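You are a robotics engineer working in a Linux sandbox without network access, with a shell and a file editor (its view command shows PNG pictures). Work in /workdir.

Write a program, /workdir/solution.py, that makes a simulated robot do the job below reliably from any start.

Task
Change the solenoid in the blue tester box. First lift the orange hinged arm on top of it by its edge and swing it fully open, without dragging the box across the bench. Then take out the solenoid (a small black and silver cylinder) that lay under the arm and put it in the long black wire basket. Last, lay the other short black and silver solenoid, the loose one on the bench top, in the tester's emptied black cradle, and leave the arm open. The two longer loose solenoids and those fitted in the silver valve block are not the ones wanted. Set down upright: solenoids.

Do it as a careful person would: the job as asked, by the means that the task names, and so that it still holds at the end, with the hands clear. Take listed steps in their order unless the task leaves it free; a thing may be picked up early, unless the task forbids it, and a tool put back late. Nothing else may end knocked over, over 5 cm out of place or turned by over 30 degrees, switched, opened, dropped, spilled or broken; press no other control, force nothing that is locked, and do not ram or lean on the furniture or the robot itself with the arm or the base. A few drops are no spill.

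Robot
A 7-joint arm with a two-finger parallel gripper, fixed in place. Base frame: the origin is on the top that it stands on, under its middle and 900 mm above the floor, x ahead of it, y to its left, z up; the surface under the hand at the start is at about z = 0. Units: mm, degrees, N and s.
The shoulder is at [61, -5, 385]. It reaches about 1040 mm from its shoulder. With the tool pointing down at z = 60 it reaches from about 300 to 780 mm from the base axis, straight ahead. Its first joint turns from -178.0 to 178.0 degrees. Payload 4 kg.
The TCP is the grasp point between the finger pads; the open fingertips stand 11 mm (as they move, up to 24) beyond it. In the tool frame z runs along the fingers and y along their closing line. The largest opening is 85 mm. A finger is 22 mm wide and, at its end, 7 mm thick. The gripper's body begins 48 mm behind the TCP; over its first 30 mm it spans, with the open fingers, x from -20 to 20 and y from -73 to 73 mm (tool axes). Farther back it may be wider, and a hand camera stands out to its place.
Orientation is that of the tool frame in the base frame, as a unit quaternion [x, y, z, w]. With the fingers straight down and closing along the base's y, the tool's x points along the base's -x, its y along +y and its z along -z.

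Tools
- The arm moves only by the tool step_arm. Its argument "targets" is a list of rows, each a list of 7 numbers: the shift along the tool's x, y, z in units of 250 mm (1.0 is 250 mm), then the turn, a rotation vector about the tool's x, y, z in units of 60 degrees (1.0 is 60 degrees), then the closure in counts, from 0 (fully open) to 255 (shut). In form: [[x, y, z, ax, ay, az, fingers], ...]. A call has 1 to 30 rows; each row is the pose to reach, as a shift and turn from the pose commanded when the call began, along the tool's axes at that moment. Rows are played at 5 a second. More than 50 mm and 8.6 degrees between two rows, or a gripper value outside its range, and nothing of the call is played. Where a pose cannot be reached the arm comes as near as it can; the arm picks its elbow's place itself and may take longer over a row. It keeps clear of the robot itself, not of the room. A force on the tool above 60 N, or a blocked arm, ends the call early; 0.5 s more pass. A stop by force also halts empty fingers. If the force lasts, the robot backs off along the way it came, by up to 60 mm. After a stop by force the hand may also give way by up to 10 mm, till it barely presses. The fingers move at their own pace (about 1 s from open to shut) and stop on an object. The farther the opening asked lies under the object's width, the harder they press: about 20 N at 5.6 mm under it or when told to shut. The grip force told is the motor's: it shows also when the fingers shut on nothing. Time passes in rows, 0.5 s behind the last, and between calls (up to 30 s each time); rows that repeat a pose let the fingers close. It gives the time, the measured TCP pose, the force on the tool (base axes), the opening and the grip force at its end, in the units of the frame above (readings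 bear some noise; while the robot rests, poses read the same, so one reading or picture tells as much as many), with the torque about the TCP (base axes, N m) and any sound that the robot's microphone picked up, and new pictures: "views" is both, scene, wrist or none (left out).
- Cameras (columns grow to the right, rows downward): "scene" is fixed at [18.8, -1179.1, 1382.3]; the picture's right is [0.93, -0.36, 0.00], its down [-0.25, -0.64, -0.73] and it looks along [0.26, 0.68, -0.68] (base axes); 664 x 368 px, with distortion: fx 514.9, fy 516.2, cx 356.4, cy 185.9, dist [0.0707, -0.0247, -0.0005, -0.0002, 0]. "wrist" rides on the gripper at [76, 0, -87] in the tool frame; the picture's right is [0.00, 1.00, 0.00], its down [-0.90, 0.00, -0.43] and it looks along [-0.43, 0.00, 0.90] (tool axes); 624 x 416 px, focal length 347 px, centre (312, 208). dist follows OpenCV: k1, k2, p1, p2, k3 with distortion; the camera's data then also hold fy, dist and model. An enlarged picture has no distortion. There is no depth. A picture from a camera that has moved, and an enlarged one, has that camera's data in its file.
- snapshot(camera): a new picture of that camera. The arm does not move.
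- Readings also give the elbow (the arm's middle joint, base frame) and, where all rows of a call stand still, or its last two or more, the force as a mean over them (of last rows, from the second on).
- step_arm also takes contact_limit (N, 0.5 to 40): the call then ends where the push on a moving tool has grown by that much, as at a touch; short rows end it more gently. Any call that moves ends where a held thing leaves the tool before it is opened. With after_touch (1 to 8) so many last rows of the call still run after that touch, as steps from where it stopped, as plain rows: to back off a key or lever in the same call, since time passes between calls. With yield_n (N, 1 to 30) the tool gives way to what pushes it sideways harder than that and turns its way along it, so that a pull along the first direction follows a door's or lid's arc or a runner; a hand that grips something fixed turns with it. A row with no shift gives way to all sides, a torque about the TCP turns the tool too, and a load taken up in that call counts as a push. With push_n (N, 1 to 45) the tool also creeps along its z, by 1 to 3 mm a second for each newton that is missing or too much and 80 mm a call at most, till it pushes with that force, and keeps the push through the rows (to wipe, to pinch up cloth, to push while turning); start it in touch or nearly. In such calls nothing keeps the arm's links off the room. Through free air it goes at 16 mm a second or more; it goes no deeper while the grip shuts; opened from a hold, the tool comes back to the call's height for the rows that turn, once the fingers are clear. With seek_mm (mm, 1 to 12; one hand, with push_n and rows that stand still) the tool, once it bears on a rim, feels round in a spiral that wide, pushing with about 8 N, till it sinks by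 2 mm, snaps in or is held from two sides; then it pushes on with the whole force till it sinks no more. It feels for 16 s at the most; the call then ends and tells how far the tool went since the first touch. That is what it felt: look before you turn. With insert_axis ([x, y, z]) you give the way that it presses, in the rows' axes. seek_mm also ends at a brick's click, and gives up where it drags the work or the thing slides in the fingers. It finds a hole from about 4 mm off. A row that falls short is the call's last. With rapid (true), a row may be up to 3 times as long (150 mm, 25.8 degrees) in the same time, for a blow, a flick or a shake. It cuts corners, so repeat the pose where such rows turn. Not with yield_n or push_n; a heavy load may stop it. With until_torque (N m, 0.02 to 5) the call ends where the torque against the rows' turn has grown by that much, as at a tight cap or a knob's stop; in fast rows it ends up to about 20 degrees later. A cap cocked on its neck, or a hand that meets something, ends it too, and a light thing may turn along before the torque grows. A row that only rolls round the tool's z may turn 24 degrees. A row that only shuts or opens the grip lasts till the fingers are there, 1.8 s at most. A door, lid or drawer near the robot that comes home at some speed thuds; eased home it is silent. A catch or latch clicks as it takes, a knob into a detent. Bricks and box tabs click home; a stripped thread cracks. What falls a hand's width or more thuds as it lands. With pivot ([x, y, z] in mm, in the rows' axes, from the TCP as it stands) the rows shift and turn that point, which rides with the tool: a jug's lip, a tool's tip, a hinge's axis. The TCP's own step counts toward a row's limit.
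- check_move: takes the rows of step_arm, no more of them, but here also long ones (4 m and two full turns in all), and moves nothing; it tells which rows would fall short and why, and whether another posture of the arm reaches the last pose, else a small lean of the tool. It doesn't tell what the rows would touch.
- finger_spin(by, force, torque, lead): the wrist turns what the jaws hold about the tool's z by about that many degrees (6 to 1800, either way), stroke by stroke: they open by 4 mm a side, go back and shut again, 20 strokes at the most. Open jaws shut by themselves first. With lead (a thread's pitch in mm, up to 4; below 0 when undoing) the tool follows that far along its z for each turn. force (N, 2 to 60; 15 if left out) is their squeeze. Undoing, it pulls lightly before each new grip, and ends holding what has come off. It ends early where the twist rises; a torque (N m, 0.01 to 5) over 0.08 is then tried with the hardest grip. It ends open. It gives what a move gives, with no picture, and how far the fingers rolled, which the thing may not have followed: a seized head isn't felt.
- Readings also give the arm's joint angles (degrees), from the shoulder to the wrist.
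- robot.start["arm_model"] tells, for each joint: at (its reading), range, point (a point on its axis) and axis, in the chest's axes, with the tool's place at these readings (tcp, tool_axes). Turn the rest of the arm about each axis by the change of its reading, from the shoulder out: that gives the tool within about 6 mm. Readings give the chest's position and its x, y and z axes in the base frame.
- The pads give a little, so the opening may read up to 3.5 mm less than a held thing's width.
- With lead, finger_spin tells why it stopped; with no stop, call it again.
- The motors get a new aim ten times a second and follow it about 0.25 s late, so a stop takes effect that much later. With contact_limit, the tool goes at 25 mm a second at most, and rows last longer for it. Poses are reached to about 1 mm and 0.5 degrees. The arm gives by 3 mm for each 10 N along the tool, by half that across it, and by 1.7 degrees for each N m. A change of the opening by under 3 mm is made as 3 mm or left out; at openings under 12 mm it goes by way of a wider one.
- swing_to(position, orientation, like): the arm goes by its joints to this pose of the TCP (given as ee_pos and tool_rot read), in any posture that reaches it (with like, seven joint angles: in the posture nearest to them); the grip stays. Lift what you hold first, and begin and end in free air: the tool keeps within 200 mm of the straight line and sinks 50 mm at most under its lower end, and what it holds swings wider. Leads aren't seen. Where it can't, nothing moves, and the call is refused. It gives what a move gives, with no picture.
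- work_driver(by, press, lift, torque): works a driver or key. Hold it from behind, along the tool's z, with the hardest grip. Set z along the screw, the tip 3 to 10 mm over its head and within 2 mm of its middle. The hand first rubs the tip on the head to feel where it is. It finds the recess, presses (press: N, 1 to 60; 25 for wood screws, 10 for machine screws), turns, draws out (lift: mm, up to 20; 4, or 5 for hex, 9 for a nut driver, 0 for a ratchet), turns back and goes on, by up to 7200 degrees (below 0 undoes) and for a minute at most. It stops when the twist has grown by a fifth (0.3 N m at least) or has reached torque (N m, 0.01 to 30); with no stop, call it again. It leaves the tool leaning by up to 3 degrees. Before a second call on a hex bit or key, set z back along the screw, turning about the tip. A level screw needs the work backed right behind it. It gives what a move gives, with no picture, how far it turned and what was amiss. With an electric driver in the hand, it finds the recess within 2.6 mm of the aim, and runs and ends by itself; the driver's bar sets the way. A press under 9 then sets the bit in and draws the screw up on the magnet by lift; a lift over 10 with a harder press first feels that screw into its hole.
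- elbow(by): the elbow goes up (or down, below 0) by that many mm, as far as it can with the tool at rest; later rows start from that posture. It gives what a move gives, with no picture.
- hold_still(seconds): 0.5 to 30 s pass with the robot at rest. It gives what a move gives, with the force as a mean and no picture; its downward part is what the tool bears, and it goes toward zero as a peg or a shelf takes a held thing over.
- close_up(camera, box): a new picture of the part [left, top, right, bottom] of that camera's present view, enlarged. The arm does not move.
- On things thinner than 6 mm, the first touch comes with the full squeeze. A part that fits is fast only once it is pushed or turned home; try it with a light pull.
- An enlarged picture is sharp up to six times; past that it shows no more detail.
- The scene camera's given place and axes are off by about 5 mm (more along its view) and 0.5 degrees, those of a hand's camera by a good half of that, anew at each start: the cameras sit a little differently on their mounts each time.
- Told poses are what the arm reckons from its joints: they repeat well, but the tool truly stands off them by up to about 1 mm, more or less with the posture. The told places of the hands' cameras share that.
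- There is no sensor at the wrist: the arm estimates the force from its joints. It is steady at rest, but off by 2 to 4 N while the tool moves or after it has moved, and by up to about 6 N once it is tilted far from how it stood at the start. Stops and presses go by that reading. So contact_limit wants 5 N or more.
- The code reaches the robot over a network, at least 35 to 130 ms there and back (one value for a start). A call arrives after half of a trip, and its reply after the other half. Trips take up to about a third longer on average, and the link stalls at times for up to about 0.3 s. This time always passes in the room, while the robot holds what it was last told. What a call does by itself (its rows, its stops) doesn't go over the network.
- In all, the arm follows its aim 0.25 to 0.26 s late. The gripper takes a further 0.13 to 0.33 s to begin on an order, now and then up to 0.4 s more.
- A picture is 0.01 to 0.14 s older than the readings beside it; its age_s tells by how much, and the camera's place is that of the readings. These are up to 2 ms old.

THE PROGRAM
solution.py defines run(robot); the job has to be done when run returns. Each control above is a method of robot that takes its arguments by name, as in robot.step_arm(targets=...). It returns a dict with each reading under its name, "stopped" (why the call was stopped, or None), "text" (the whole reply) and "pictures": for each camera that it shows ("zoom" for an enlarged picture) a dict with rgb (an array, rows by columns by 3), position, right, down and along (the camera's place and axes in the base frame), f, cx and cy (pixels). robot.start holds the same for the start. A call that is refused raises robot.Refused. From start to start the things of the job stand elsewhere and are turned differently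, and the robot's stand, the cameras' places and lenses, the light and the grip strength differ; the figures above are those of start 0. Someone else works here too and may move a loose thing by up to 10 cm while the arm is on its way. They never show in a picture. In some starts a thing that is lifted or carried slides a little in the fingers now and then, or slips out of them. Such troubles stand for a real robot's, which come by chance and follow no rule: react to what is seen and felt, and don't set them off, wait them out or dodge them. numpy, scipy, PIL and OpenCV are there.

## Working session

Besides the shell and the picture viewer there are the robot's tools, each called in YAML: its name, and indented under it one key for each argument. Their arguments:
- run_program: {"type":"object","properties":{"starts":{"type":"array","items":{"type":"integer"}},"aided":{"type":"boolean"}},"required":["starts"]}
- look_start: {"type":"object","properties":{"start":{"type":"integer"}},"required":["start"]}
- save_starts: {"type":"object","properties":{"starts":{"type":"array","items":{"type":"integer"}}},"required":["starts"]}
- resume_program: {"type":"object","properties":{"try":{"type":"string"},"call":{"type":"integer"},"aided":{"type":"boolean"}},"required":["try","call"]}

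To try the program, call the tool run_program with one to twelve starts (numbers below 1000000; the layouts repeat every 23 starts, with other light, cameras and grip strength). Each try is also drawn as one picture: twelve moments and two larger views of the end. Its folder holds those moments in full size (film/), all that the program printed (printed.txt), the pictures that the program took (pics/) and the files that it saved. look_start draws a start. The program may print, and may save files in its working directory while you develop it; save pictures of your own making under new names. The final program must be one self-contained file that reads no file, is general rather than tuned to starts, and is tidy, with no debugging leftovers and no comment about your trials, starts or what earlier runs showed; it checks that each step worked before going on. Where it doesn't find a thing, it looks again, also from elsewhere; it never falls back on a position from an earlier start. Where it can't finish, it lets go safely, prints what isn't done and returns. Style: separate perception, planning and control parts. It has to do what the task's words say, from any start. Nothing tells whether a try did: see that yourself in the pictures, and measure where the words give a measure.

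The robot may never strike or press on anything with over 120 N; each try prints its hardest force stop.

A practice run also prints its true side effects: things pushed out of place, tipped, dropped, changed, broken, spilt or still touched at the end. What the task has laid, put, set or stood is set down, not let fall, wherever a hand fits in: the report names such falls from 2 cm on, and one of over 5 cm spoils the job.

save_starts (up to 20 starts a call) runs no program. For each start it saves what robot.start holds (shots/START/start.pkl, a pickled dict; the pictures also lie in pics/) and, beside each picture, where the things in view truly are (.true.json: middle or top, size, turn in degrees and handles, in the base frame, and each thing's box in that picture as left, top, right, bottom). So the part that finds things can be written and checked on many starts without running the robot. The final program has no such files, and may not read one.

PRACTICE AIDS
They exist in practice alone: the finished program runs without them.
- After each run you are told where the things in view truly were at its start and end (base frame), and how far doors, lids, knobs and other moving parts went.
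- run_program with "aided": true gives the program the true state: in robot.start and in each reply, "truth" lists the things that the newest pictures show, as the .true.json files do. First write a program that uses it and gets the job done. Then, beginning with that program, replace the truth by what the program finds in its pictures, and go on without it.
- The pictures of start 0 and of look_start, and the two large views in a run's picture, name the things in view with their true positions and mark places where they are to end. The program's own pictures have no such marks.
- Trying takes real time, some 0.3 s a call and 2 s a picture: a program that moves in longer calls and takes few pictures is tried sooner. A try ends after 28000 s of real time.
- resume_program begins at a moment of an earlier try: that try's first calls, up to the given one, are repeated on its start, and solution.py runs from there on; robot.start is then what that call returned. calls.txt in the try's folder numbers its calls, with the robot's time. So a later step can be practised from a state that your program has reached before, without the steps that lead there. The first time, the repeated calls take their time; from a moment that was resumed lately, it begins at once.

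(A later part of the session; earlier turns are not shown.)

```bash
cd /workdir; ls; ls dev; wc -l dev/p*.py; cat dev/p0_head.py dev/p1_view.py
```

```text
b_21.png
b_22.png
b_6.png
b_8.png
dev
m.png
m2.png
m_scene0.png
m_scene1.png
m_scene2.png
m_scene3.png
m_wrist0.png
m_wrist1.png
m_wrist2.png
m_wrist3.png
pics
runs
shots
solution.py
start0
summ.py
summ2.py
dump.py
e1.py
e2.py
e3.py
e4.py
e5.py
e6.py
e7.py
e8.py
e9.py
kin0.py
lib0.py
mont.py
o1.py
p0_head.py
p1_view.py
p2_tester.py
p3_basket.py
p4_sol.py
p5_plan.py
t1.py
t10.py
t11.py
t12.py
t13.py
t14.py
t2.py
t3.py
t4.py
t5.py
t6.py
t7.py
t8.py
t9.py
util.py
  180 dev/p0_head.py
  103 dev/p1_view.py
  152 dev/p2_tester.py
   88 dev/p3_basket.py
  136 dev/p4_sol.py
  346 dev/p5_plan.py
 1005 total
"""Change the solenoid in the blue tester box.

The file has five parts: geometry and part shapes, perception, planning, control, and the job.
Units are mm, degrees and N, in the robot's base frame unless a name says otherwise.
"""
import functools
import itertools
from dataclasses import dataclass, replace

import cv2
import numpy as np
from scipy.optimize import least_squares
from scipy.spatial.transform import Rotation

# ======================================================================================
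# Geometry and part shapes
# ======================================================================================

X, Y, UP = np.eye(3)


def unit(vector):
    vector = np.asarray(vector, float)
    return vector / max(np.linalg.norm(vector), 1e-9)


def heading(degrees):
    return np.array([np.cos(np.radians(degrees)), np.sin(np.radians(degrees)), 0.0])


def azimuth(vector):
    return np.degrees(np.arctan2(vector[1], vector[0]))


def wrap(degrees, period=360.0):
    return (degrees + period / 2) % period - period / 2


def turn(axis, degrees):
    return Rotation.from_rotvec(unit(axis) * degrees, degrees=True).as_matrix()


def pointing_down(yaw):
    """Tool orientation with the fingers straight down and the tool's x along this heading."""
    return np.column_stack([heading(yaw), heading(yaw - 90), -UP])


def angle_between(first, second):
    return np.degrees(Rotation.from_matrix(first.T @ second).magnitude())


def lattice(*axes):
    return np.stack(np.meshgrid(*axes, indexing="ij"), -1).reshape(-1, len(axes)).astype(float)


@dataclass(frozen=True)
class Pose:
    """A frame: its origin p and its axes as the columns of R."""
    p: np.ndarray
    R: np.ndarray

    @staticmethod
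    def flat(x, y, yaw, z=0.0):
        return Pose(np.array([x, y, z], float), turn(UP, yaw))

    @property
    def yaw(self):
        return azimuth(self.R[:, 0])

    def to_world(self, points):
        return np.asarray(points, float) @ self.R.T + self.p

    def to_local(self, points):
        return (np.asarray(points, float) - self.p) @ self.R

    def __mul__(self, other):
        return Pose(self.to_world(other.p), self.R @ other.R)

    def inverse(self):
        return Pose(-self.p @ self.R, self.R.T)

    def moved(self, shift):
        return Pose(self.p + shift, self.R)

    def at_height(self, z):
        return Pose(np.array([self.p[0], self.p[1], z]), self.R)

    def turned(self, axis, degrees):
        """Turned about one of its own axes."""
        return Pose(self.p, self.R @ turn(axis, degrees))


class Tester:
    """Origin on the bench under the cradle's middle, x along the hinge, y towards the hinge."""
    HALF_LENGTH, HALF_DEPTH, TOP = 110.0, 80.0, 75.0
    BASE_HALF_LENGTH, BASE_HALF_DEPTH, CRADLE_FLOOR = 55.0, 35.0, 79.0
    RAIL_HALF_LENGTH, RAIL_HALF_GAP, RAIL_WIDTH, RAIL_TOP = 50.0, 15.0, 6.0, 87.0
    HINGE = np.array([0.0, 65.0, 113.0])
    ARM_HALF_WIDTH, ARM_LENGTH, ARM_HALF_THICKNESS, ARM_OPEN = 45.0, 81.0, 3.0, 106.0

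    @classmethod
    def arm_points(cls, points, angle):
        """Points of the arm (across, out from the hinge, above its mid-plane) at an opening angle."""
        return (np.asarray(points, float) * [1, -1, 1]) @ turn([-1, 0, 0], angle).T + cls.HINGE


class Basket:
    """Origin on the bench under its middle, x along it. Sizes are to the middle of its frame wires."""
    HALF_LENGTH, HALF_WIDTH, RIM, FLOOR_RING, WIRE = 180.5, 48.5, 139.0, 3.0, 2.5
    FLOOR = 5.0


@dataclass(frozen=True)
class Solenoid:
    """Origin on the axis under the connector block, x towards the nozzle's tip, z towards the block.

    It is upright when it lies with the block on top."""
    name: str
    back: float
    tip: float
    nozzle: tuple  # (from, to, radius) of its plain stretches
    RADIUS, FRONT, NOZZLE_RADIUS = 12.0, 6.0, 5.2
    BLOCK_LENGTH, BLOCK_TOP, BAR_SPACING = 10.0, 18.0, 8.2

    @property
    def length(self):
        return self.tip - self.back

    @property
    def middle(self):
        return np.array([(self.tip + self.back) / 2, 0.0, 0.0])


OLD = Solenoid("old solenoid", -28.3, 22.9, ((8.5, 11.3, 5.2), (13.2, 17.5, 3.3), (19.0, 22.2, 5.2)))
NEW = Solenoid("new solenoid", -30.3, 24.2, ((12.8, 15.0, 5.2), (15.0, 17.3, 5.2), (21.8, 23.6, 5.0)))


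def roll_of(pose):
    """How far a lying solenoid is rolled about its axis from upright."""
    return np.degrees(np.arctan2(pose.R[2, 1], pose.R[2, 2]))


def tilt_of(pose):
    return np.degrees(np.arccos(np.clip(pose.R[2, 2], -1, 1)))


class Hand:
    """The gripper and its camera in the tool frame."""
    WIDEST = 85.0

    @staticmethod
    def fingertip(opening):
        """How far beyond the TCP the fingers end; they swing on links, so this grows as they shut."""
        return np.sqrt(57.15 ** 2 - (opening / 2 - 5.5) ** 2) - 32.6

    @staticmethod
    def counts(opening):
        return int(np.clip(round((85.3 - opening) / 0.335), 0, 255))

    @classmethod
    def fingers(cls, opening):
        """Boxes round the moving parts: (n, [low corner, high corner], 3)."""
        gap, tip = opening / 2, cls.fingertip(opening)
        boxes = np.array([[(-11, gap, tip - 38), (11, gap + 7, tip)], [(-11, gap, tip - 45), (11, gap + 13, tip - 6)],
                          [(-14, gap, -35), (14, gap + 27, tip - 33)], [(-20, 0, -82), (20, 63 + 0.12 * opening, -35)]])
        return np.vstack([boxes, np.sort(boxes * [1, -1, 1], axis=1)])

    @classmethod
    def boxes(cls, opening):
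        palm, plug = [(-15, -42, -102), (15, 42, -50)], [(-54, -14, -121), (-31, 14, -84)]
        camera = [[(66, -13, -115), (98, 13, -84)], [(38, -5, -127), (72, 5, -111)], [(55, -5, -127), (72, 5, -104)]]
        wrist = [[(34, -46, -163), (78, 46, -139)], [(-46, -46, -260), (46, 46, -190)]]
        barrel = [[(-x, -y, -190), (x, y, -102)] for x, y in ((38, 13), (34, 24), (26, 33), (15, 38))]
        return np.vstack([cls.fingers(opening), [palm, plug, *camera, *wrist, *barrel]])


def corners(box):
    return lattice(*np.transpose(box))


# ======================================================================================
# Perception
# ======================================================================================

class View:
    """A picture with its camera. `error` corrects the told camera pose (shift, rotation vector)."""

    def __init__(self, picture, error=np.zeros(6), hand=None):
        self.picture, self.hand = picture, hand
        self.rgb = picture["rgb"]
        told = np.column_stack([picture["right"], picture["down"], picture["along"]])
        self.camera = (Pose(np.array(picture["position"], float), told)
                       * Pose(error[:3], Rotation.from_rotvec(error[3:], degrees=True).as_matrix()))
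        self.focal = np.array([picture["f"], picture.get("fy", picture["f"])])
        self.centre = np.array([picture["cx"], picture["cy"]]) - 0.5
        self.distortion = np.array(picture.get("dist", np.zeros(5)), float)
        self.size = np.array(self.rgb.shape[1::-1])

    def project(self, points):
        local = self.camera.to_local(points)
        xy = np.clip(local[..., :2] / np.maximum(local[..., 2:], 1.0), -1.3, 1.3)
        if self.distortion.any():
            k1, k2, p1, p2, k3 = self.distortion
            x, y = xy[..., 0], xy[..., 1]
            r2 = x * x + y * y
            gain = 1 + r2 * (k1 + r2 * (k2 + r2 * k3))
            xy = np.stack([x * gain + 2 * p1 * x * y + p2 * (r2 + 2 * x * x),
                           y * gain + p1 * (r2 + 2 * y * y) + 2 * p2 * x * y], -1)
        return xy * self.focal + self.centre

    def on_level(self, pixel, z):
        """Where the ray through a pixel meets the level plane at height z."""
        xy = ((np.asarray(pixel, float) - self.centre) / self.focal).reshape(1, 1, 2)
        ray = self.camera.R @ np.append(cv2.undistortPoints(xy, np.eye(3), self.distortion).ravel(), 1.0)
        return self.camera.p + ray * (z - self.camera.p[2]) / min(ray[2], -1e-3)

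    def pixels_per_mm(self, point):
        return self.focal[0] / max(self.camera.to_local(point)[2], 1.0)

    def free_mask(self):
        """1 where the picture shows the room, 0 where the robot's own hand may be in the way."""
        mask = np.ones(self.rgb.shape[:2], np.uint8)
        for corners in self.hand or ():
            if self.camera.to_local(corners)[:, 2].min() > 10:
                cv2.fillConvexPoly(mask, cv2.convexHull(self.project(corners).astype(np.int32)), 0)
        return mask.astype(np.float32)

    def brightness(self):
        """Log brightness, so that differences are contrasts; NaN where the hand is in the way."""
        return np.where(self.free_mask() > 0, np.log(self.rgb.astype(np.float32).mean(2) + 12), np.float32("nan"))


def sample(image, pixels, outside=0.0):
    """Interpolated image values at pixel positions of any shape."""
    flat = np.asarray(pixels, np.float32).reshape(-1, 2)
    count = len(flat)
    padded = np.zeros((-(-count // 1024) * 1024, 2), np.float32)
    padded[:count] = flat
    values = cv2.remap(image, padded.reshape(-1, 1024, 2), None, cv2.INTER_LINEAR,
                       borderMode=cv2.BORDER_CONSTANT, borderValue=(outside,) * 4)
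    return values.reshape((-1,) + image.shape[2:])[:count].reshape(np.shape(pixels)[:-1] + image.shape[2:])


def blur(image, sigma):
    return cv2.GaussianBlur(image, (0, 0), max(sigma, 0.3))


def ramp(value, low, high):
    return np.clip((value - low) / (high - low), 0, 1).astype(np.float32)


def place_flat(points, poses):
    """Model points (n, 3) carried to each of the level poses (m, [x, y, yaw]): (m, n, 3)."""
    cos, sin = np.cos(np.radians(poses[:, 2:3])), np.sin(np.radians(poses[:, 2:3]))
    x, y, z = points.T
    return np.stack([poses[:, :1] + cos * x - sin * y, poses[:, 1:2] + sin * x + cos * y,
                     np.broadcast_to(z, (len(poses), len(z)))], -1)


def climb(score, start, steps, rounds):
    """Pattern search for the highest score; `score` takes a batch of parameter rows."""
    best, steps = np.array(start, float), np.array(steps, float)
    moves = lattice(*[(0, -1, 1) if step else (0,) for step in steps])
    for _ in range(rounds):
        for _ in range(8):
            scores = score(best + moves * steps)
            choice = int(np.argmax(scores))
            if choice == 0:
                break
            best = best + moves[choice] * steps
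        steps = steps / 2
    return best, float(scores.max())


def distinct_peaks(rows, scores, spacing, count):
    """The best-scoring parameter rows, no two of them within `spacing` in every parameter."""
    peaks, scores = [], np.array(scores, float)
    while len(peaks) < count and np.isfinite(scores).any():
        peaks.append(rows[np.argmax(scores)])
        scores[(np.abs(rows - peaks[-1]) < spacing).all(1)] = -np.inf
    return peaks
```

```bash
cd /workdir; cat dev/p2_tester.py dev/p3_basket.py
```

```text
# ---- the tester -----------------------------------------------------------------------

def orange_map(view):
    red, green, blue = blur(view.rgb.astype(np.float32), 0.7).transpose(2, 0, 1)
    return (ramp((red - blue) / (red + blue + 20), 0.22, 0.36) * ramp((red - green) / (red + green + 20), 0.10, 0.18)
            * ramp((green - blue) / (red + 20), 0.04, 0.10))


def blue_map(view):
    red, _, blue = blur(view.rgb.astype(np.float32), 1.0).transpose(2, 0, 1)
    return ramp((blue - red) / (blue + red + 20), 0.06, 0.14)


def rectangle_outline(half_x, half_y, z, step):
    along_x = np.linspace(-half_x, half_x, int(2 * half_x / step) + 1)
    along_y = np.linspace(-half_y, half_y, int(2 * half_y / step) + 1)
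    return np.vstack([lattice(along_x, (-half_y, half_y), [z]), lattice((-half_x, half_x), along_y, [z])])


def find_tester(view):
    """Rough pose of the tester, as a shut orange plate on a blue box; None if it is not seen."""
    orange, blue = orange_map(view), blue_map(view)
    painted = np.maximum(orange, blue)
    plate = Tester.arm_points(lattice(np.linspace(-40, 40, 7), np.linspace(8, 73, 6), [3]), 0)
    rim = rectangle_outline(Tester.HALF_LENGTH - 7, Tester.HALF_DEPTH - 7, Tester.TOP, 12)
    beyond = [rectangle_outline(Tester.HALF_LENGTH + 10, Tester.HALF_DEPTH + 10, z, 12) for z in (0, Tester.TOP)]

    def score(poses):
        seen = lambda image, points: sample(image, view.project(place_flat(points, poses)))
        spill = np.minimum(seen(blue, beyond[0]), seen(blue, beyond[1])).mean(1)
        return (seen(orange, plate).mean(1) + seen(painted, rim).mean(1) + seen(blue, rim).mean(1)) / 3 - spill

    best, best_score = None, 0.62
    count, _, stats, middles = cv2.connectedComponentsWithStats((orange > 0.5).astype(np.uint8))
    for index in range(1, count):
        middle = view.on_level(middles[index], Tester.HINGE[2])
        if not 1200 < stats[index, cv2.CC_STAT_AREA] / view.pixels_per_mm(middle) ** 2 < 14000:
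            continue
        guesses = np.array([[*(middle - plate[:, 1].mean() * heading(yaw + 90))[:2], yaw] for yaw in range(0, 360, 5)])
        found, value = climb(score, guesses[np.argmax(score(guesses))], (4, 4, 3), 3)
        if value > best_score:
            best, best_score = Pose.flat(*found), value
    return best


def arm_edges(view, tester, angle):
    """The side and free edges of the orange arm that form its outline in a view: (start, end) pairs."""
    eye = tester.to_local(view.camera.p)
    half, length, thick = Tester.ARM_HALF_WIDTH, Tester.ARM_LENGTH, Tester.ARM_HALF_THICKNESS
    edges = []
    for start, end, outward in (((-half, 14), (-half, length - 4), (-1, 0)), ((half, 14), (half, length - 4), (1, 0)),
                                ((-half + 4, length), (-16, length), (0, 1)), ((16, length), (half - 4, length), (0, 1))):
        origin, tip = Tester.arm_points([(*start, 0), (*np.add(start, outward), 0)], angle)
        level = -thick if (eye - origin) @ (tip - origin) > 0 else thick
        edges.append(Tester.arm_points([(*start, level), (*end, level)], angle))
    return edges


def trace_arm(view, tester, reach):
    """Pixels on the outline of the shut arm, sought within `reach` mm of where it is expected."""
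    red, _, blue = blur(view.rgb.astype(np.float32), 0.8).transpose(2, 0, 1)
    warmth, orange = red - blue, orange_map(view)
    middle = view.project(tester.to_world(Tester.arm_points([0, Tester.ARM_LENGTH / 2, 0], 0)))
    scale = view.pixels_per_mm(tester.to_world(Tester.HINGE))
    offsets = np.arange(-reach * scale, reach * scale, 0.25)
    traced = []
    for edge in arm_edges(view, tester, 0):
        ends = view.project(tester.to_world(edge))
        normal = unit([ends[1, 1] - ends[0, 1], ends[0, 0] - ends[1, 0]])
        normal *= np.sign(normal @ (ends[0] - middle))
        pixels = []
        for foot in np.linspace(*ends, 14):
            line = foot + offsets[:, None] * normal
            inside = np.flatnonzero(sample(orange, line) > 0.5)
            if not len(inside) or not 16 <= inside[-1] < len(offsets) - 16:
                continue
            near = slice(inside[-1] - 16, inside[-1] + 17)
            profile = sample(warmth, line[near], np.nan)
            if np.isfinite(profile).all():
                pixels.append(line[near][np.flatnonzero(profile >= (profile[:6].mean() + profile[-6:].mean()) / 2)[-1]])
        if len(pixels) >= 5:
            traced.append((edge, np.array(pixels)))
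    return traced


def calibrate_on_tester(pictures, tester):
    """The tester's exact pose and the hand camera's mounting error, from views of the shut arm.

    Returns (pose, error, mean misfit in mm)."""
    state = np.array([*tester.p[:2], tester.yaw, 0, 0, 0, 0, 0, 0])
    expected_error = np.array([3, 3, 5, 0.35, 0.35, 0.35])
    misfit = np.inf
    for reach in (12, 5, 3):
        traces = [trace_arm(View(picture, state[3:]), Pose.flat(*state[:3]), reach) for picture in pictures]
        if sum(len(trace) >= 3 for trace in traces) < 2:
            return tester, np.zeros(6), np.inf

        def residuals(values):
            pose, gaps = Pose.flat(*values[:3]), []
            for picture, trace in zip(pictures, traces):
                view = View(picture, values[3:])
                for edge, pixels in trace:
                    start, end = view.project(pose.to_world(edge))
                    gaps.append((pixels - start) @ unit([end[1] - start[1], start[0] - end[0]])
                                / view.pixels_per_mm(pose.to_world(edge[0])))
            return np.concatenate(gaps + [values[3:] / expected_error * 0.8])

        fit = least_squares(residuals, state, loss="soft_l1", f_scale=0.4)
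        state, misfit = fit.x, float(np.abs(fit.fun[:-6]).mean())
    return Pose.flat(*state[:3]), state[3:], misfit


def arm_angle(view, tester):
    """The arm's opening angle that best explains the orange in a view, and how well (0 to 1)."""
    orange = orange_map(view) > 0.5
    free = view.free_mask() > 0
    slab = lambda margin, angle: tester.to_world(Tester.arm_points(lattice(
        (-Tester.ARM_HALF_WIDTH - margin, Tester.ARM_HALF_WIDTH + margin), (3, Tester.ARM_LENGTH + margin), (-3, 3)), angle))

    def outline(points):
        mask = np.zeros(orange.shape, np.uint8)
        cv2.fillConvexPoly(mask, cv2.convexHull(np.round(view.project(points)).astype(np.int32)), 1)
        return (mask > 0) & free

    orange &= outline(np.vstack([slab(10, angle) for angle in range(-10, 120, 10)]))
    angles = np.arange(-9.0, Tester.ARM_OPEN + 4)
    overlaps = [(mask & orange).sum() / max((mask | orange).sum(), 1) for mask in (outline(slab(0, a)) for a in angles)]
    return float(angles[np.argmax(overlaps)]), float(max(overlaps))


def refit_tester(view, tester):
    """The tester's pose from the outline of the cradle's black base on the blue top; None if that is not near."""
    red, _, blue = view.rgb.astype(np.float32).transpose(2, 0, 1)
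    scale = view.pixels_per_mm(tester.to_world(UP * Tester.CRADLE_FLOOR))
    tint = np.where(view.free_mask() > 0, (blue - red) / np.percentile(blue - red, 90).clip(10), np.float32("nan"))
    half_x, half_y = Tester.BASE_HALF_LENGTH, Tester.BASE_HALF_DEPTH
    sides = [(lattice([sign * half_x], np.linspace(-30, 30, 16), [0]), sign * X) for sign in (-1, 1)]
    sides += [(lattice(np.linspace(-48, 48, 16), [sign * half_y], [0]), sign * Y) for sign in (-1, 1)]
    eye = tester.to_local(view.camera.p)
    edge = np.vstack([points + UP * (Tester.TOP if (eye - points[0]) @ outward > 0 else Tester.CRADLE_FLOOR)
                      for points, outward in sides])
    outward = np.repeat([outward for _, outward in sides], 16, 0)
    row = [*tester.p[:2], tester.yaw]
    for gap in (10, 4, 1):
        image = blur(tint, 0.5 * gap * scale)
        seen = lambda points, poses: sample(image, view.project(place_flat(points, poses)), np.nan)
        score = lambda poses: np.nan_to_num(seen(edge + gap * outward, poses) - seen(edge - gap * outward, poses)).mean(1)
        row, value = climb(score, row, np.array([0.4, 0.4, 0.4]) * gap, 2)
    DEBUG('refit', tester.to_local(Pose.flat(*row).p), row[2] - tester.yaw, value)
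    return Pose.flat(*row) if value > 0.35 else None


# ---- the basket -----------------------------------------------------------------------

def basket_frame(count):
    """The twelve frame wires: points along each (12, count, 3) and its two faces' normals (12, 2, 3)."""
    half = np.array([Basket.HALF_LENGTH, Basket.HALF_WIDTH, (Basket.RIM - Basket.FLOOR_RING) / 2])
    middle = UP * (Basket.RIM + Basket.FLOOR_RING) / 2
    wires, normals = [], []
    for along, (first, second) in enumerate(((1, 2), (0, 2), (0, 1))):
        for one, other in itertools.product((-1, 1), repeat=2):
            pair = np.array([np.eye(3)[first] * one, np.eye(3)[second] * other])
            steps = np.linspace(-0.85, 0.85, count)[:, None] * np.eye(3)[along]
            wires.append(middle + half * (pair.sum(0) + steps))
            normals.append(pair)
    return np.array(wires), np.array(normals)


def on_outline(view, wires, normals, poses):
    """For each level pose, which of the wires lie on the basket's outline: (m, 12)."""
    to_eye = view.camera.p - place_flat(wires.mean(1), poses)
    facing = [(place_flat(normals[:, k], poses * [0, 0, 1]) * to_eye).sum(-1) > 0 for k in (0, 1)]
    return facing[0] != facing[1]


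def mesh_map(view):
    """Near 1 where the picture is filled with fine pattern, 0 where it is plain, NaN behind the hand."""
    light = np.log(view.rgb.astype(np.float32).mean(2) + 25)
    grain = blur(np.abs(blur(light, 0.5) - blur(light, 1.6)), 1.0)
    grain = cv2.medianBlur(np.clip(grain * 2500, 1, 255).astype(np.uint8), 11).astype(np.float32)
    mesh = ramp(np.log(grain / np.percentile(grain, 35)), 0.5, 1.5) * (1 - blue_map(view))
    return np.where(view.free_mask() > 0, mesh, np.float32("nan"))


def guess_baskets(view):
    """Rough poses of dark, finely patterned boxes of the basket's size in the arm's reach, best first."""
    places = lattice(np.arange(-1200, 1201, 25), np.arange(-1200, 1201, 25), [Basket.RIM / 2])
    mesh = mesh_map(view)
    distance = np.hypot(places[:, 0], places[:, 1])
    places = places[(distance > 400) & (distance < 1150) & (sample(blur(np.nan_to_num(mesh), 5), view.project(places)) > 0.3)]
    if not len(places):
        return []
    light = blur(view.brightness(), 3 * np.median([view.pixels_per_mm(place) for place in places]))
    wires, normals = basket_frame(6)
    inner, outer = (wires + gap * normals.sum(1)[:, None] for gap in (-10, 14))
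    volume = lattice(np.linspace(-160, 160, 8), (-25, 25), (25, 70, 115))

    def score(poses):
        seen = lambda image, points: sample(image, view.project(place_flat(points.reshape(-1, 3), poses)),
                                            np.nan).reshape((len(poses),) + points.shape[:-1])
        darker = np.clip(seen(light, outer) - seen(light, inner), -0.4, 0.4)
        per_wire = np.nan_to_num(seen(mesh, inner) - seen(mesh, outer) + darker, nan=0.2).mean(2)
        share = on_outline(view, wires, normals, poses) * np.repeat([2.0, 1.0, 1.0], 4)
        return (per_wire * share).sum(1) / share.sum(1) + np.nan_to_num(seen(mesh, volume), nan=0.5).mean(1)

    grid = [np.column_stack([places[:, :2], np.full(len(places), yaw)]) for yaw in range(0, 180, 9)]
    peaks = distinct_peaks(np.vstack(grid), np.concatenate([score(poses) for poses in grid]), (60, 60, 20), 8)
    rows, scores = map(np.array, zip(*(climb(score, peak, (10, 10, 4), 3) for peak in peaks)))
    return [Pose.flat(*row) for row in distinct_peaks(rows, np.where(scores > 1.0, scores, -np.inf), (150, 150, 180), 2)]


def wire_pair(view, light, pose, half_gap, half_length, reach):
    """Shift along the pose's y, and strength, of the best pair of frame wires running along its x."""
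    shifts = np.arange(-reach - 8, reach + 8.1, 0.5)
    band = np.where(np.abs(np.arange(-8, 8.1, 0.5)) <= 3, 1 / 13, -0.5 / 20)
    responses = []
    for z, side in itertools.product((Basket.RIM, Basket.FLOOR_RING), (-1, 1)):
        points = lattice(side * half_gap + shifts, np.linspace(-half_length, half_length, 120), [z])[:, [1, 0, 2]]
        steps = np.gradient(sample(light, view.project(pose.to_world(points)), np.nan).reshape(len(shifts), 3, 40), axis=0)
        energy = np.sqrt(np.abs(np.nan_to_num(steps).mean(2))).mean(1)
        responses.append(np.convolve(energy, band, "valid"))
    rim, floor = np.reshape(responses, (2, 2, -1))
    strength = rim.min(0) + 0.5 * rim.mean(0) + 0.5 * floor.mean(0)
    return shifts[16 + np.argmax(strength)], strength.max()


def fit_basket(view, guess):
    """The basket's exact pose from its frame wires, seen from above; None if they are not there."""
    light, pose = view.brightness(), guess
    for yaws, reach in ((np.arange(-8, 8.1, 0.8), 22), (np.arange(-0.6, 0.7, 0.2), 4)):
        turned = [Pose.flat(*pose.p[:2], pose.yaw + yaw) for yaw in yaws]
        fits = [wire_pair(view, light, each, Basket.HALF_WIDTH, 160, reach) for each in turned]
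        pose, (across, sides) = max(zip(turned, fits), key=lambda pair: pair[1][1])
        pose = pose.moved(pose.R[:, 1] * across)
        along, ends = wire_pair(view, light, pose.turned(UP, -90), Basket.HALF_LENGTH, 36, 35)
        pose = pose.moved(pose.R[:, 0] * along)
    DEBUG('basket fit', pose.p, pose.yaw, sides, ends)
    return pose if sides > 0.38 and ends > 0.15 else None
```

```bash
cd /workdir; cat dev/p4_sol.py
```

```text
# ---- the solenoids --------------------------------------------------------------------

def warm_map(view):
    """Near 1 on gold and copper."""
    red, _, blue = blur(view.rgb.astype(np.float32), 0.8).transpose(2, 0, 1)
    return ramp((red - blue) / (red + blue + 20), 0.08, 0.17) * ramp(red, 70, 130)


class SolenoidMatcher:
    """Scores poses of a solenoid in one view, by edges `softness` mm wide and by its black, bright and gold parts."""

    def __init__(self, view, kind, near, softness):
        self.view, self.kind, self.softness = view, kind, softness
        sigma = 0.55 * softness * view.pixels_per_mm(near)
        self.light, self.warm = blur(view.brightness(), sigma), blur(warm_map(view), sigma)

    def seen(self, image, points, origins, axes):
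        return sample(image, self.view.project(origins[:, None] + points @ axes.transpose(0, 2, 1)), np.nan)

    def edge(self, points, outward, origins, axes):
        """Brightness outside less that inside, along an edge: (m, n)."""
        step = self.softness * np.asarray(outward, float)
        return np.nan_to_num(self.seen(self.light, points + step, origins, axes)
                             - self.seen(self.light, points - step, origins, axes))

    def body(self, origins, axes):
        """The score of the round parts, which look the same at any roll."""
        kind, axis = self.kind, axes[:, :, 0]
        to_eye = self.view.camera.p - origins
        side = np.cross(to_eye, axis)
        side /= np.linalg.norm(side, axis=1, keepdims=True)
        facing = np.stack([axis, side, np.cross(axis, side)], -1)
        end_on = np.ones((len(axis), 1, 3))
        end_on[:, 0, 2] = np.sign((to_eye * axis).sum(1))
        firm = lambda contrast: (np.abs(contrast) / (np.abs(contrast) + 0.35))
        darker = lambda contrast: firm(contrast) * np.where(contrast > 0, 1.0, 0.5)
        arc = lambda x, radius: np.array([[x, radius * np.sin(a), radius * np.cos(a)] for a in np.linspace(-1, 1, 7)])

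        flanks = [self.edge(lattice(np.linspace(kind.back + 3, 2, 9), [sign * kind.RADIUS], [0]), [0, sign, 0], origins, facing)
                  for sign in (-1, 1)]
        flanks = sum(darker(flank.reshape(-1, 3, 3).mean(2)).mean(1) for flank in flanks) / 2
        back = firm(self.edge(arc(kind.back, kind.RADIUS - 0.5), [-1, 0, 0], origins, facing * end_on)).mean(1)
        tip = firm(self.edge(arc(kind.tip, kind.NOZZLE_RADIUS - 0.5) * [1, 1, -1], [1, 0, 0], origins, facing * end_on).mean(1))
        steps = sum(firm(self.edge(lattice(np.linspace(start, end, 3), [sign * radius], [0]), [0, sign, 0], origins, facing)
                         .mean(1)) for start, end, radius in kind.nozzle for sign in (-1, 1)) / 6
        can = self.seen(self.light, np.vstack([arc(x, kind.RADIUS) for x in np.linspace(kind.back + 3, -10, 4)]), origins, facing)
        nozzle = self.seen(self.light, lattice(np.linspace(10, kind.tip - 1.5, 6), (-2, 0, 2), [4]), origins, facing)
        black = np.nan_to_num(ramp(can, 5.2, 4.4), nan=0.4).mean(1)
        bright = np.nan_to_num(ramp(nozzle, 4.2, 5.2), nan=0.4).mean(1)
        return 1.5 * flanks + 0.7 * back + 0.5 * tip + 1.0 * steps + 2.5 * black * bright

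    def block(self, origins, axes):
        """The score of the connector block's gold bars and copper tabs, which tell the roll."""
        kind, half = self.kind, self.kind.BAR_SPACING / 2
        to_eye = ((self.view.camera.p - origins)[:, None] @ axes)[:, 0]
        to_eye /= np.linalg.norm(to_eye, axis=1, keepdims=True)
        top, along = kind.BLOCK_TOP + 1.1, np.linspace(-4, 1.7, 4)
        score = 0.0
        for sign in (-1, 1):
            bar, tab = lattice(along, [sign * half], [top]), np.array([[-5.2, sign * 8.4, 14.5]])
            in_sight = ramp(to_eye[:, 2] + 0.6 * np.maximum(sign * to_eye[:, 1], 0), -0.1, 0.2)
            light = self.seen(self.light, bar, origins, axes).mean(1)
            beside = [self.seen(self.light, bar + shift, origins, axes).mean(1) for shift in ([0, -2.6, -0.6], [0, 2.6, -0.6])]
            ends = self.seen(self.light, np.array([[-6.3, sign * half, top], [4.0, sign * half, top]]), origins, axes)
            relief = ramp(np.nan_to_num(light - np.column_stack(beside + [ends]).mean(1)), 0, 1.8)
            gold = np.nan_to_num(self.seen(self.warm, bar, origins, axes)).mean(1)
            copper = np.nan_to_num(self.seen(self.warm, tab, origins, axes))[:, 0]
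            score = score + (in_sight * (1.0 * relief + 0.5 * gold * np.minimum(1, 4 * relief))
                             + 0.25 * copper * (to_eye[:, 2] + sign * to_eye[:, 1] > -0.2))
        return score


def solenoid_poses(rows, frame):
    """Origins and axes for rows of [x, y, z, yaw, pitch, roll] given in a frame."""
    return frame.to_world(rows[:, :3]), frame.R @ Rotation.from_euler("ZYX", rows[:, 3:], degrees=True).as_matrix()


def match_score(matchers, frame, block=True):
    def score(rows):
        poses = solenoid_poses(rows, frame)
        return sum(each.body(*poses) + (each.block(*poses) if block else 0) for each in matchers) / len(matchers)
    return score


def search_solenoid(view, kind, centre, radius):
    """The best fit of a solenoid lying with its axis at the level of `centre` and within `radius` of it."""
    world = Pose.flat(0, 0, 0)
    rough, medium, fine = ([SolenoidMatcher(view, kind, centre, softness)] for softness in (2.4, 1.2, 0.6))
    places = centre + lattice(np.arange(-radius, radius + 1, 3), np.arange(-radius, radius + 1, 3), [0])
    rows = np.array([[*place, yaw, 0, 0] for place in places for yaw in range(0, 360, 12)])
    origins, axes = solenoid_poses(rows, world)
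    can, nozzle = (rough[0].seen(rough[0].light, np.array([[x, 0, 0.0]]), origins, axes)[:, 0] for x in (-17, 15))
    rows = rows[(can < 5.1) & (nozzle > 4.4) & (nozzle > can)]
    if not len(rows):
        return None, 0.0
    body = match_score(rough, world, block=False)
    scores = np.concatenate([body(part) for part in np.array_split(rows, len(rows) // 4000 + 1)])
    fits = []
    for row in distinct_peaks(rows, scores, (7, 7, 1, 25, 1, 1), 8):
        row, _ = climb(body, row, (1.5, 1.5, 0, 5, 0, 0), 1)
        rolled = row + lattice((-1.5, 0, 1.5), (-1.5, 0, 1.5), [0], [0], [0], range(-120, 121, 8))
        score = match_score(medium, world)
        fits.append(climb(score, rolled[np.argmax(score(rolled))], (1, 1, 0, 3, 0, 4), 2))
    row, value = climb(match_score(fine, world), max(fits, key=lambda fit: fit[1])[0], (0.5, 0.5, 0, 1.5, 0, 2), 2)
    origins, axes = solenoid_poses(row[None], world)
    return Pose(origins[0], axes[0]), value


def refine_solenoid(views, kind, pose, steps):
    """Follow the fit from `pose` in these views; `steps` frees shifts and turns along its own axes."""
    row = np.zeros(6)
    for softness in (2.0, 1.0, 0.6):
        matchers = [SolenoidMatcher(view, kind, pose.p, softness) for view in views]
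        row, value = climb(match_score(matchers, pose), row, np.array(steps) * softness, 2)
    origins, axes = solenoid_poses(row[None], pose)
    return Pose(origins[0], axes[0]), value


def small_things(view, level):
    """Places at this level where a lone, partly black thing of about a can's size lies, likeliest first."""
    span = np.arange(-960, 961, 3.0)
    places = lattice(span, span, [level])
    light = sample(view.brightness(), view.project(places), np.nan).reshape(len(span), -1)
    light = np.nan_to_num(light, nan=float(np.nanmedian(view.brightness())))
    darkest = cv2.blur(cv2.erode(light, np.ones((4, 4))), (5, 5))
    around = cv2.blur(cv2.erode(light, np.ones((2, 2))), (3, 3))
    shifted = lambda angle, mm: np.roll(around, np.round(mm / 3 * heading(angle)[:2]).astype(int), (0, 1))
    near = np.array([shifted(angle, 27) for angle in range(0, 360, 30)])
    far = np.array([shifted(angle, 39) for angle in range(0, 360, 15)])
    lone = np.minimum(np.minimum(near[:6], near[6:]).max(0), np.sort(far, 0)[2]) - np.maximum(darkest, 3.3)
    lone = (np.minimum(lone, 0.9) - 0.5 * np.abs(far - np.median(far, 0)).mean(0)).ravel()
    distance = np.hypot(places[:, 0], places[:, 1])
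    likely = (lone > 0.15) & (distance > 150) & (distance < 950)
    return distinct_peaks(places[likely], lone[likely], (45, 45, 1), 8)
```

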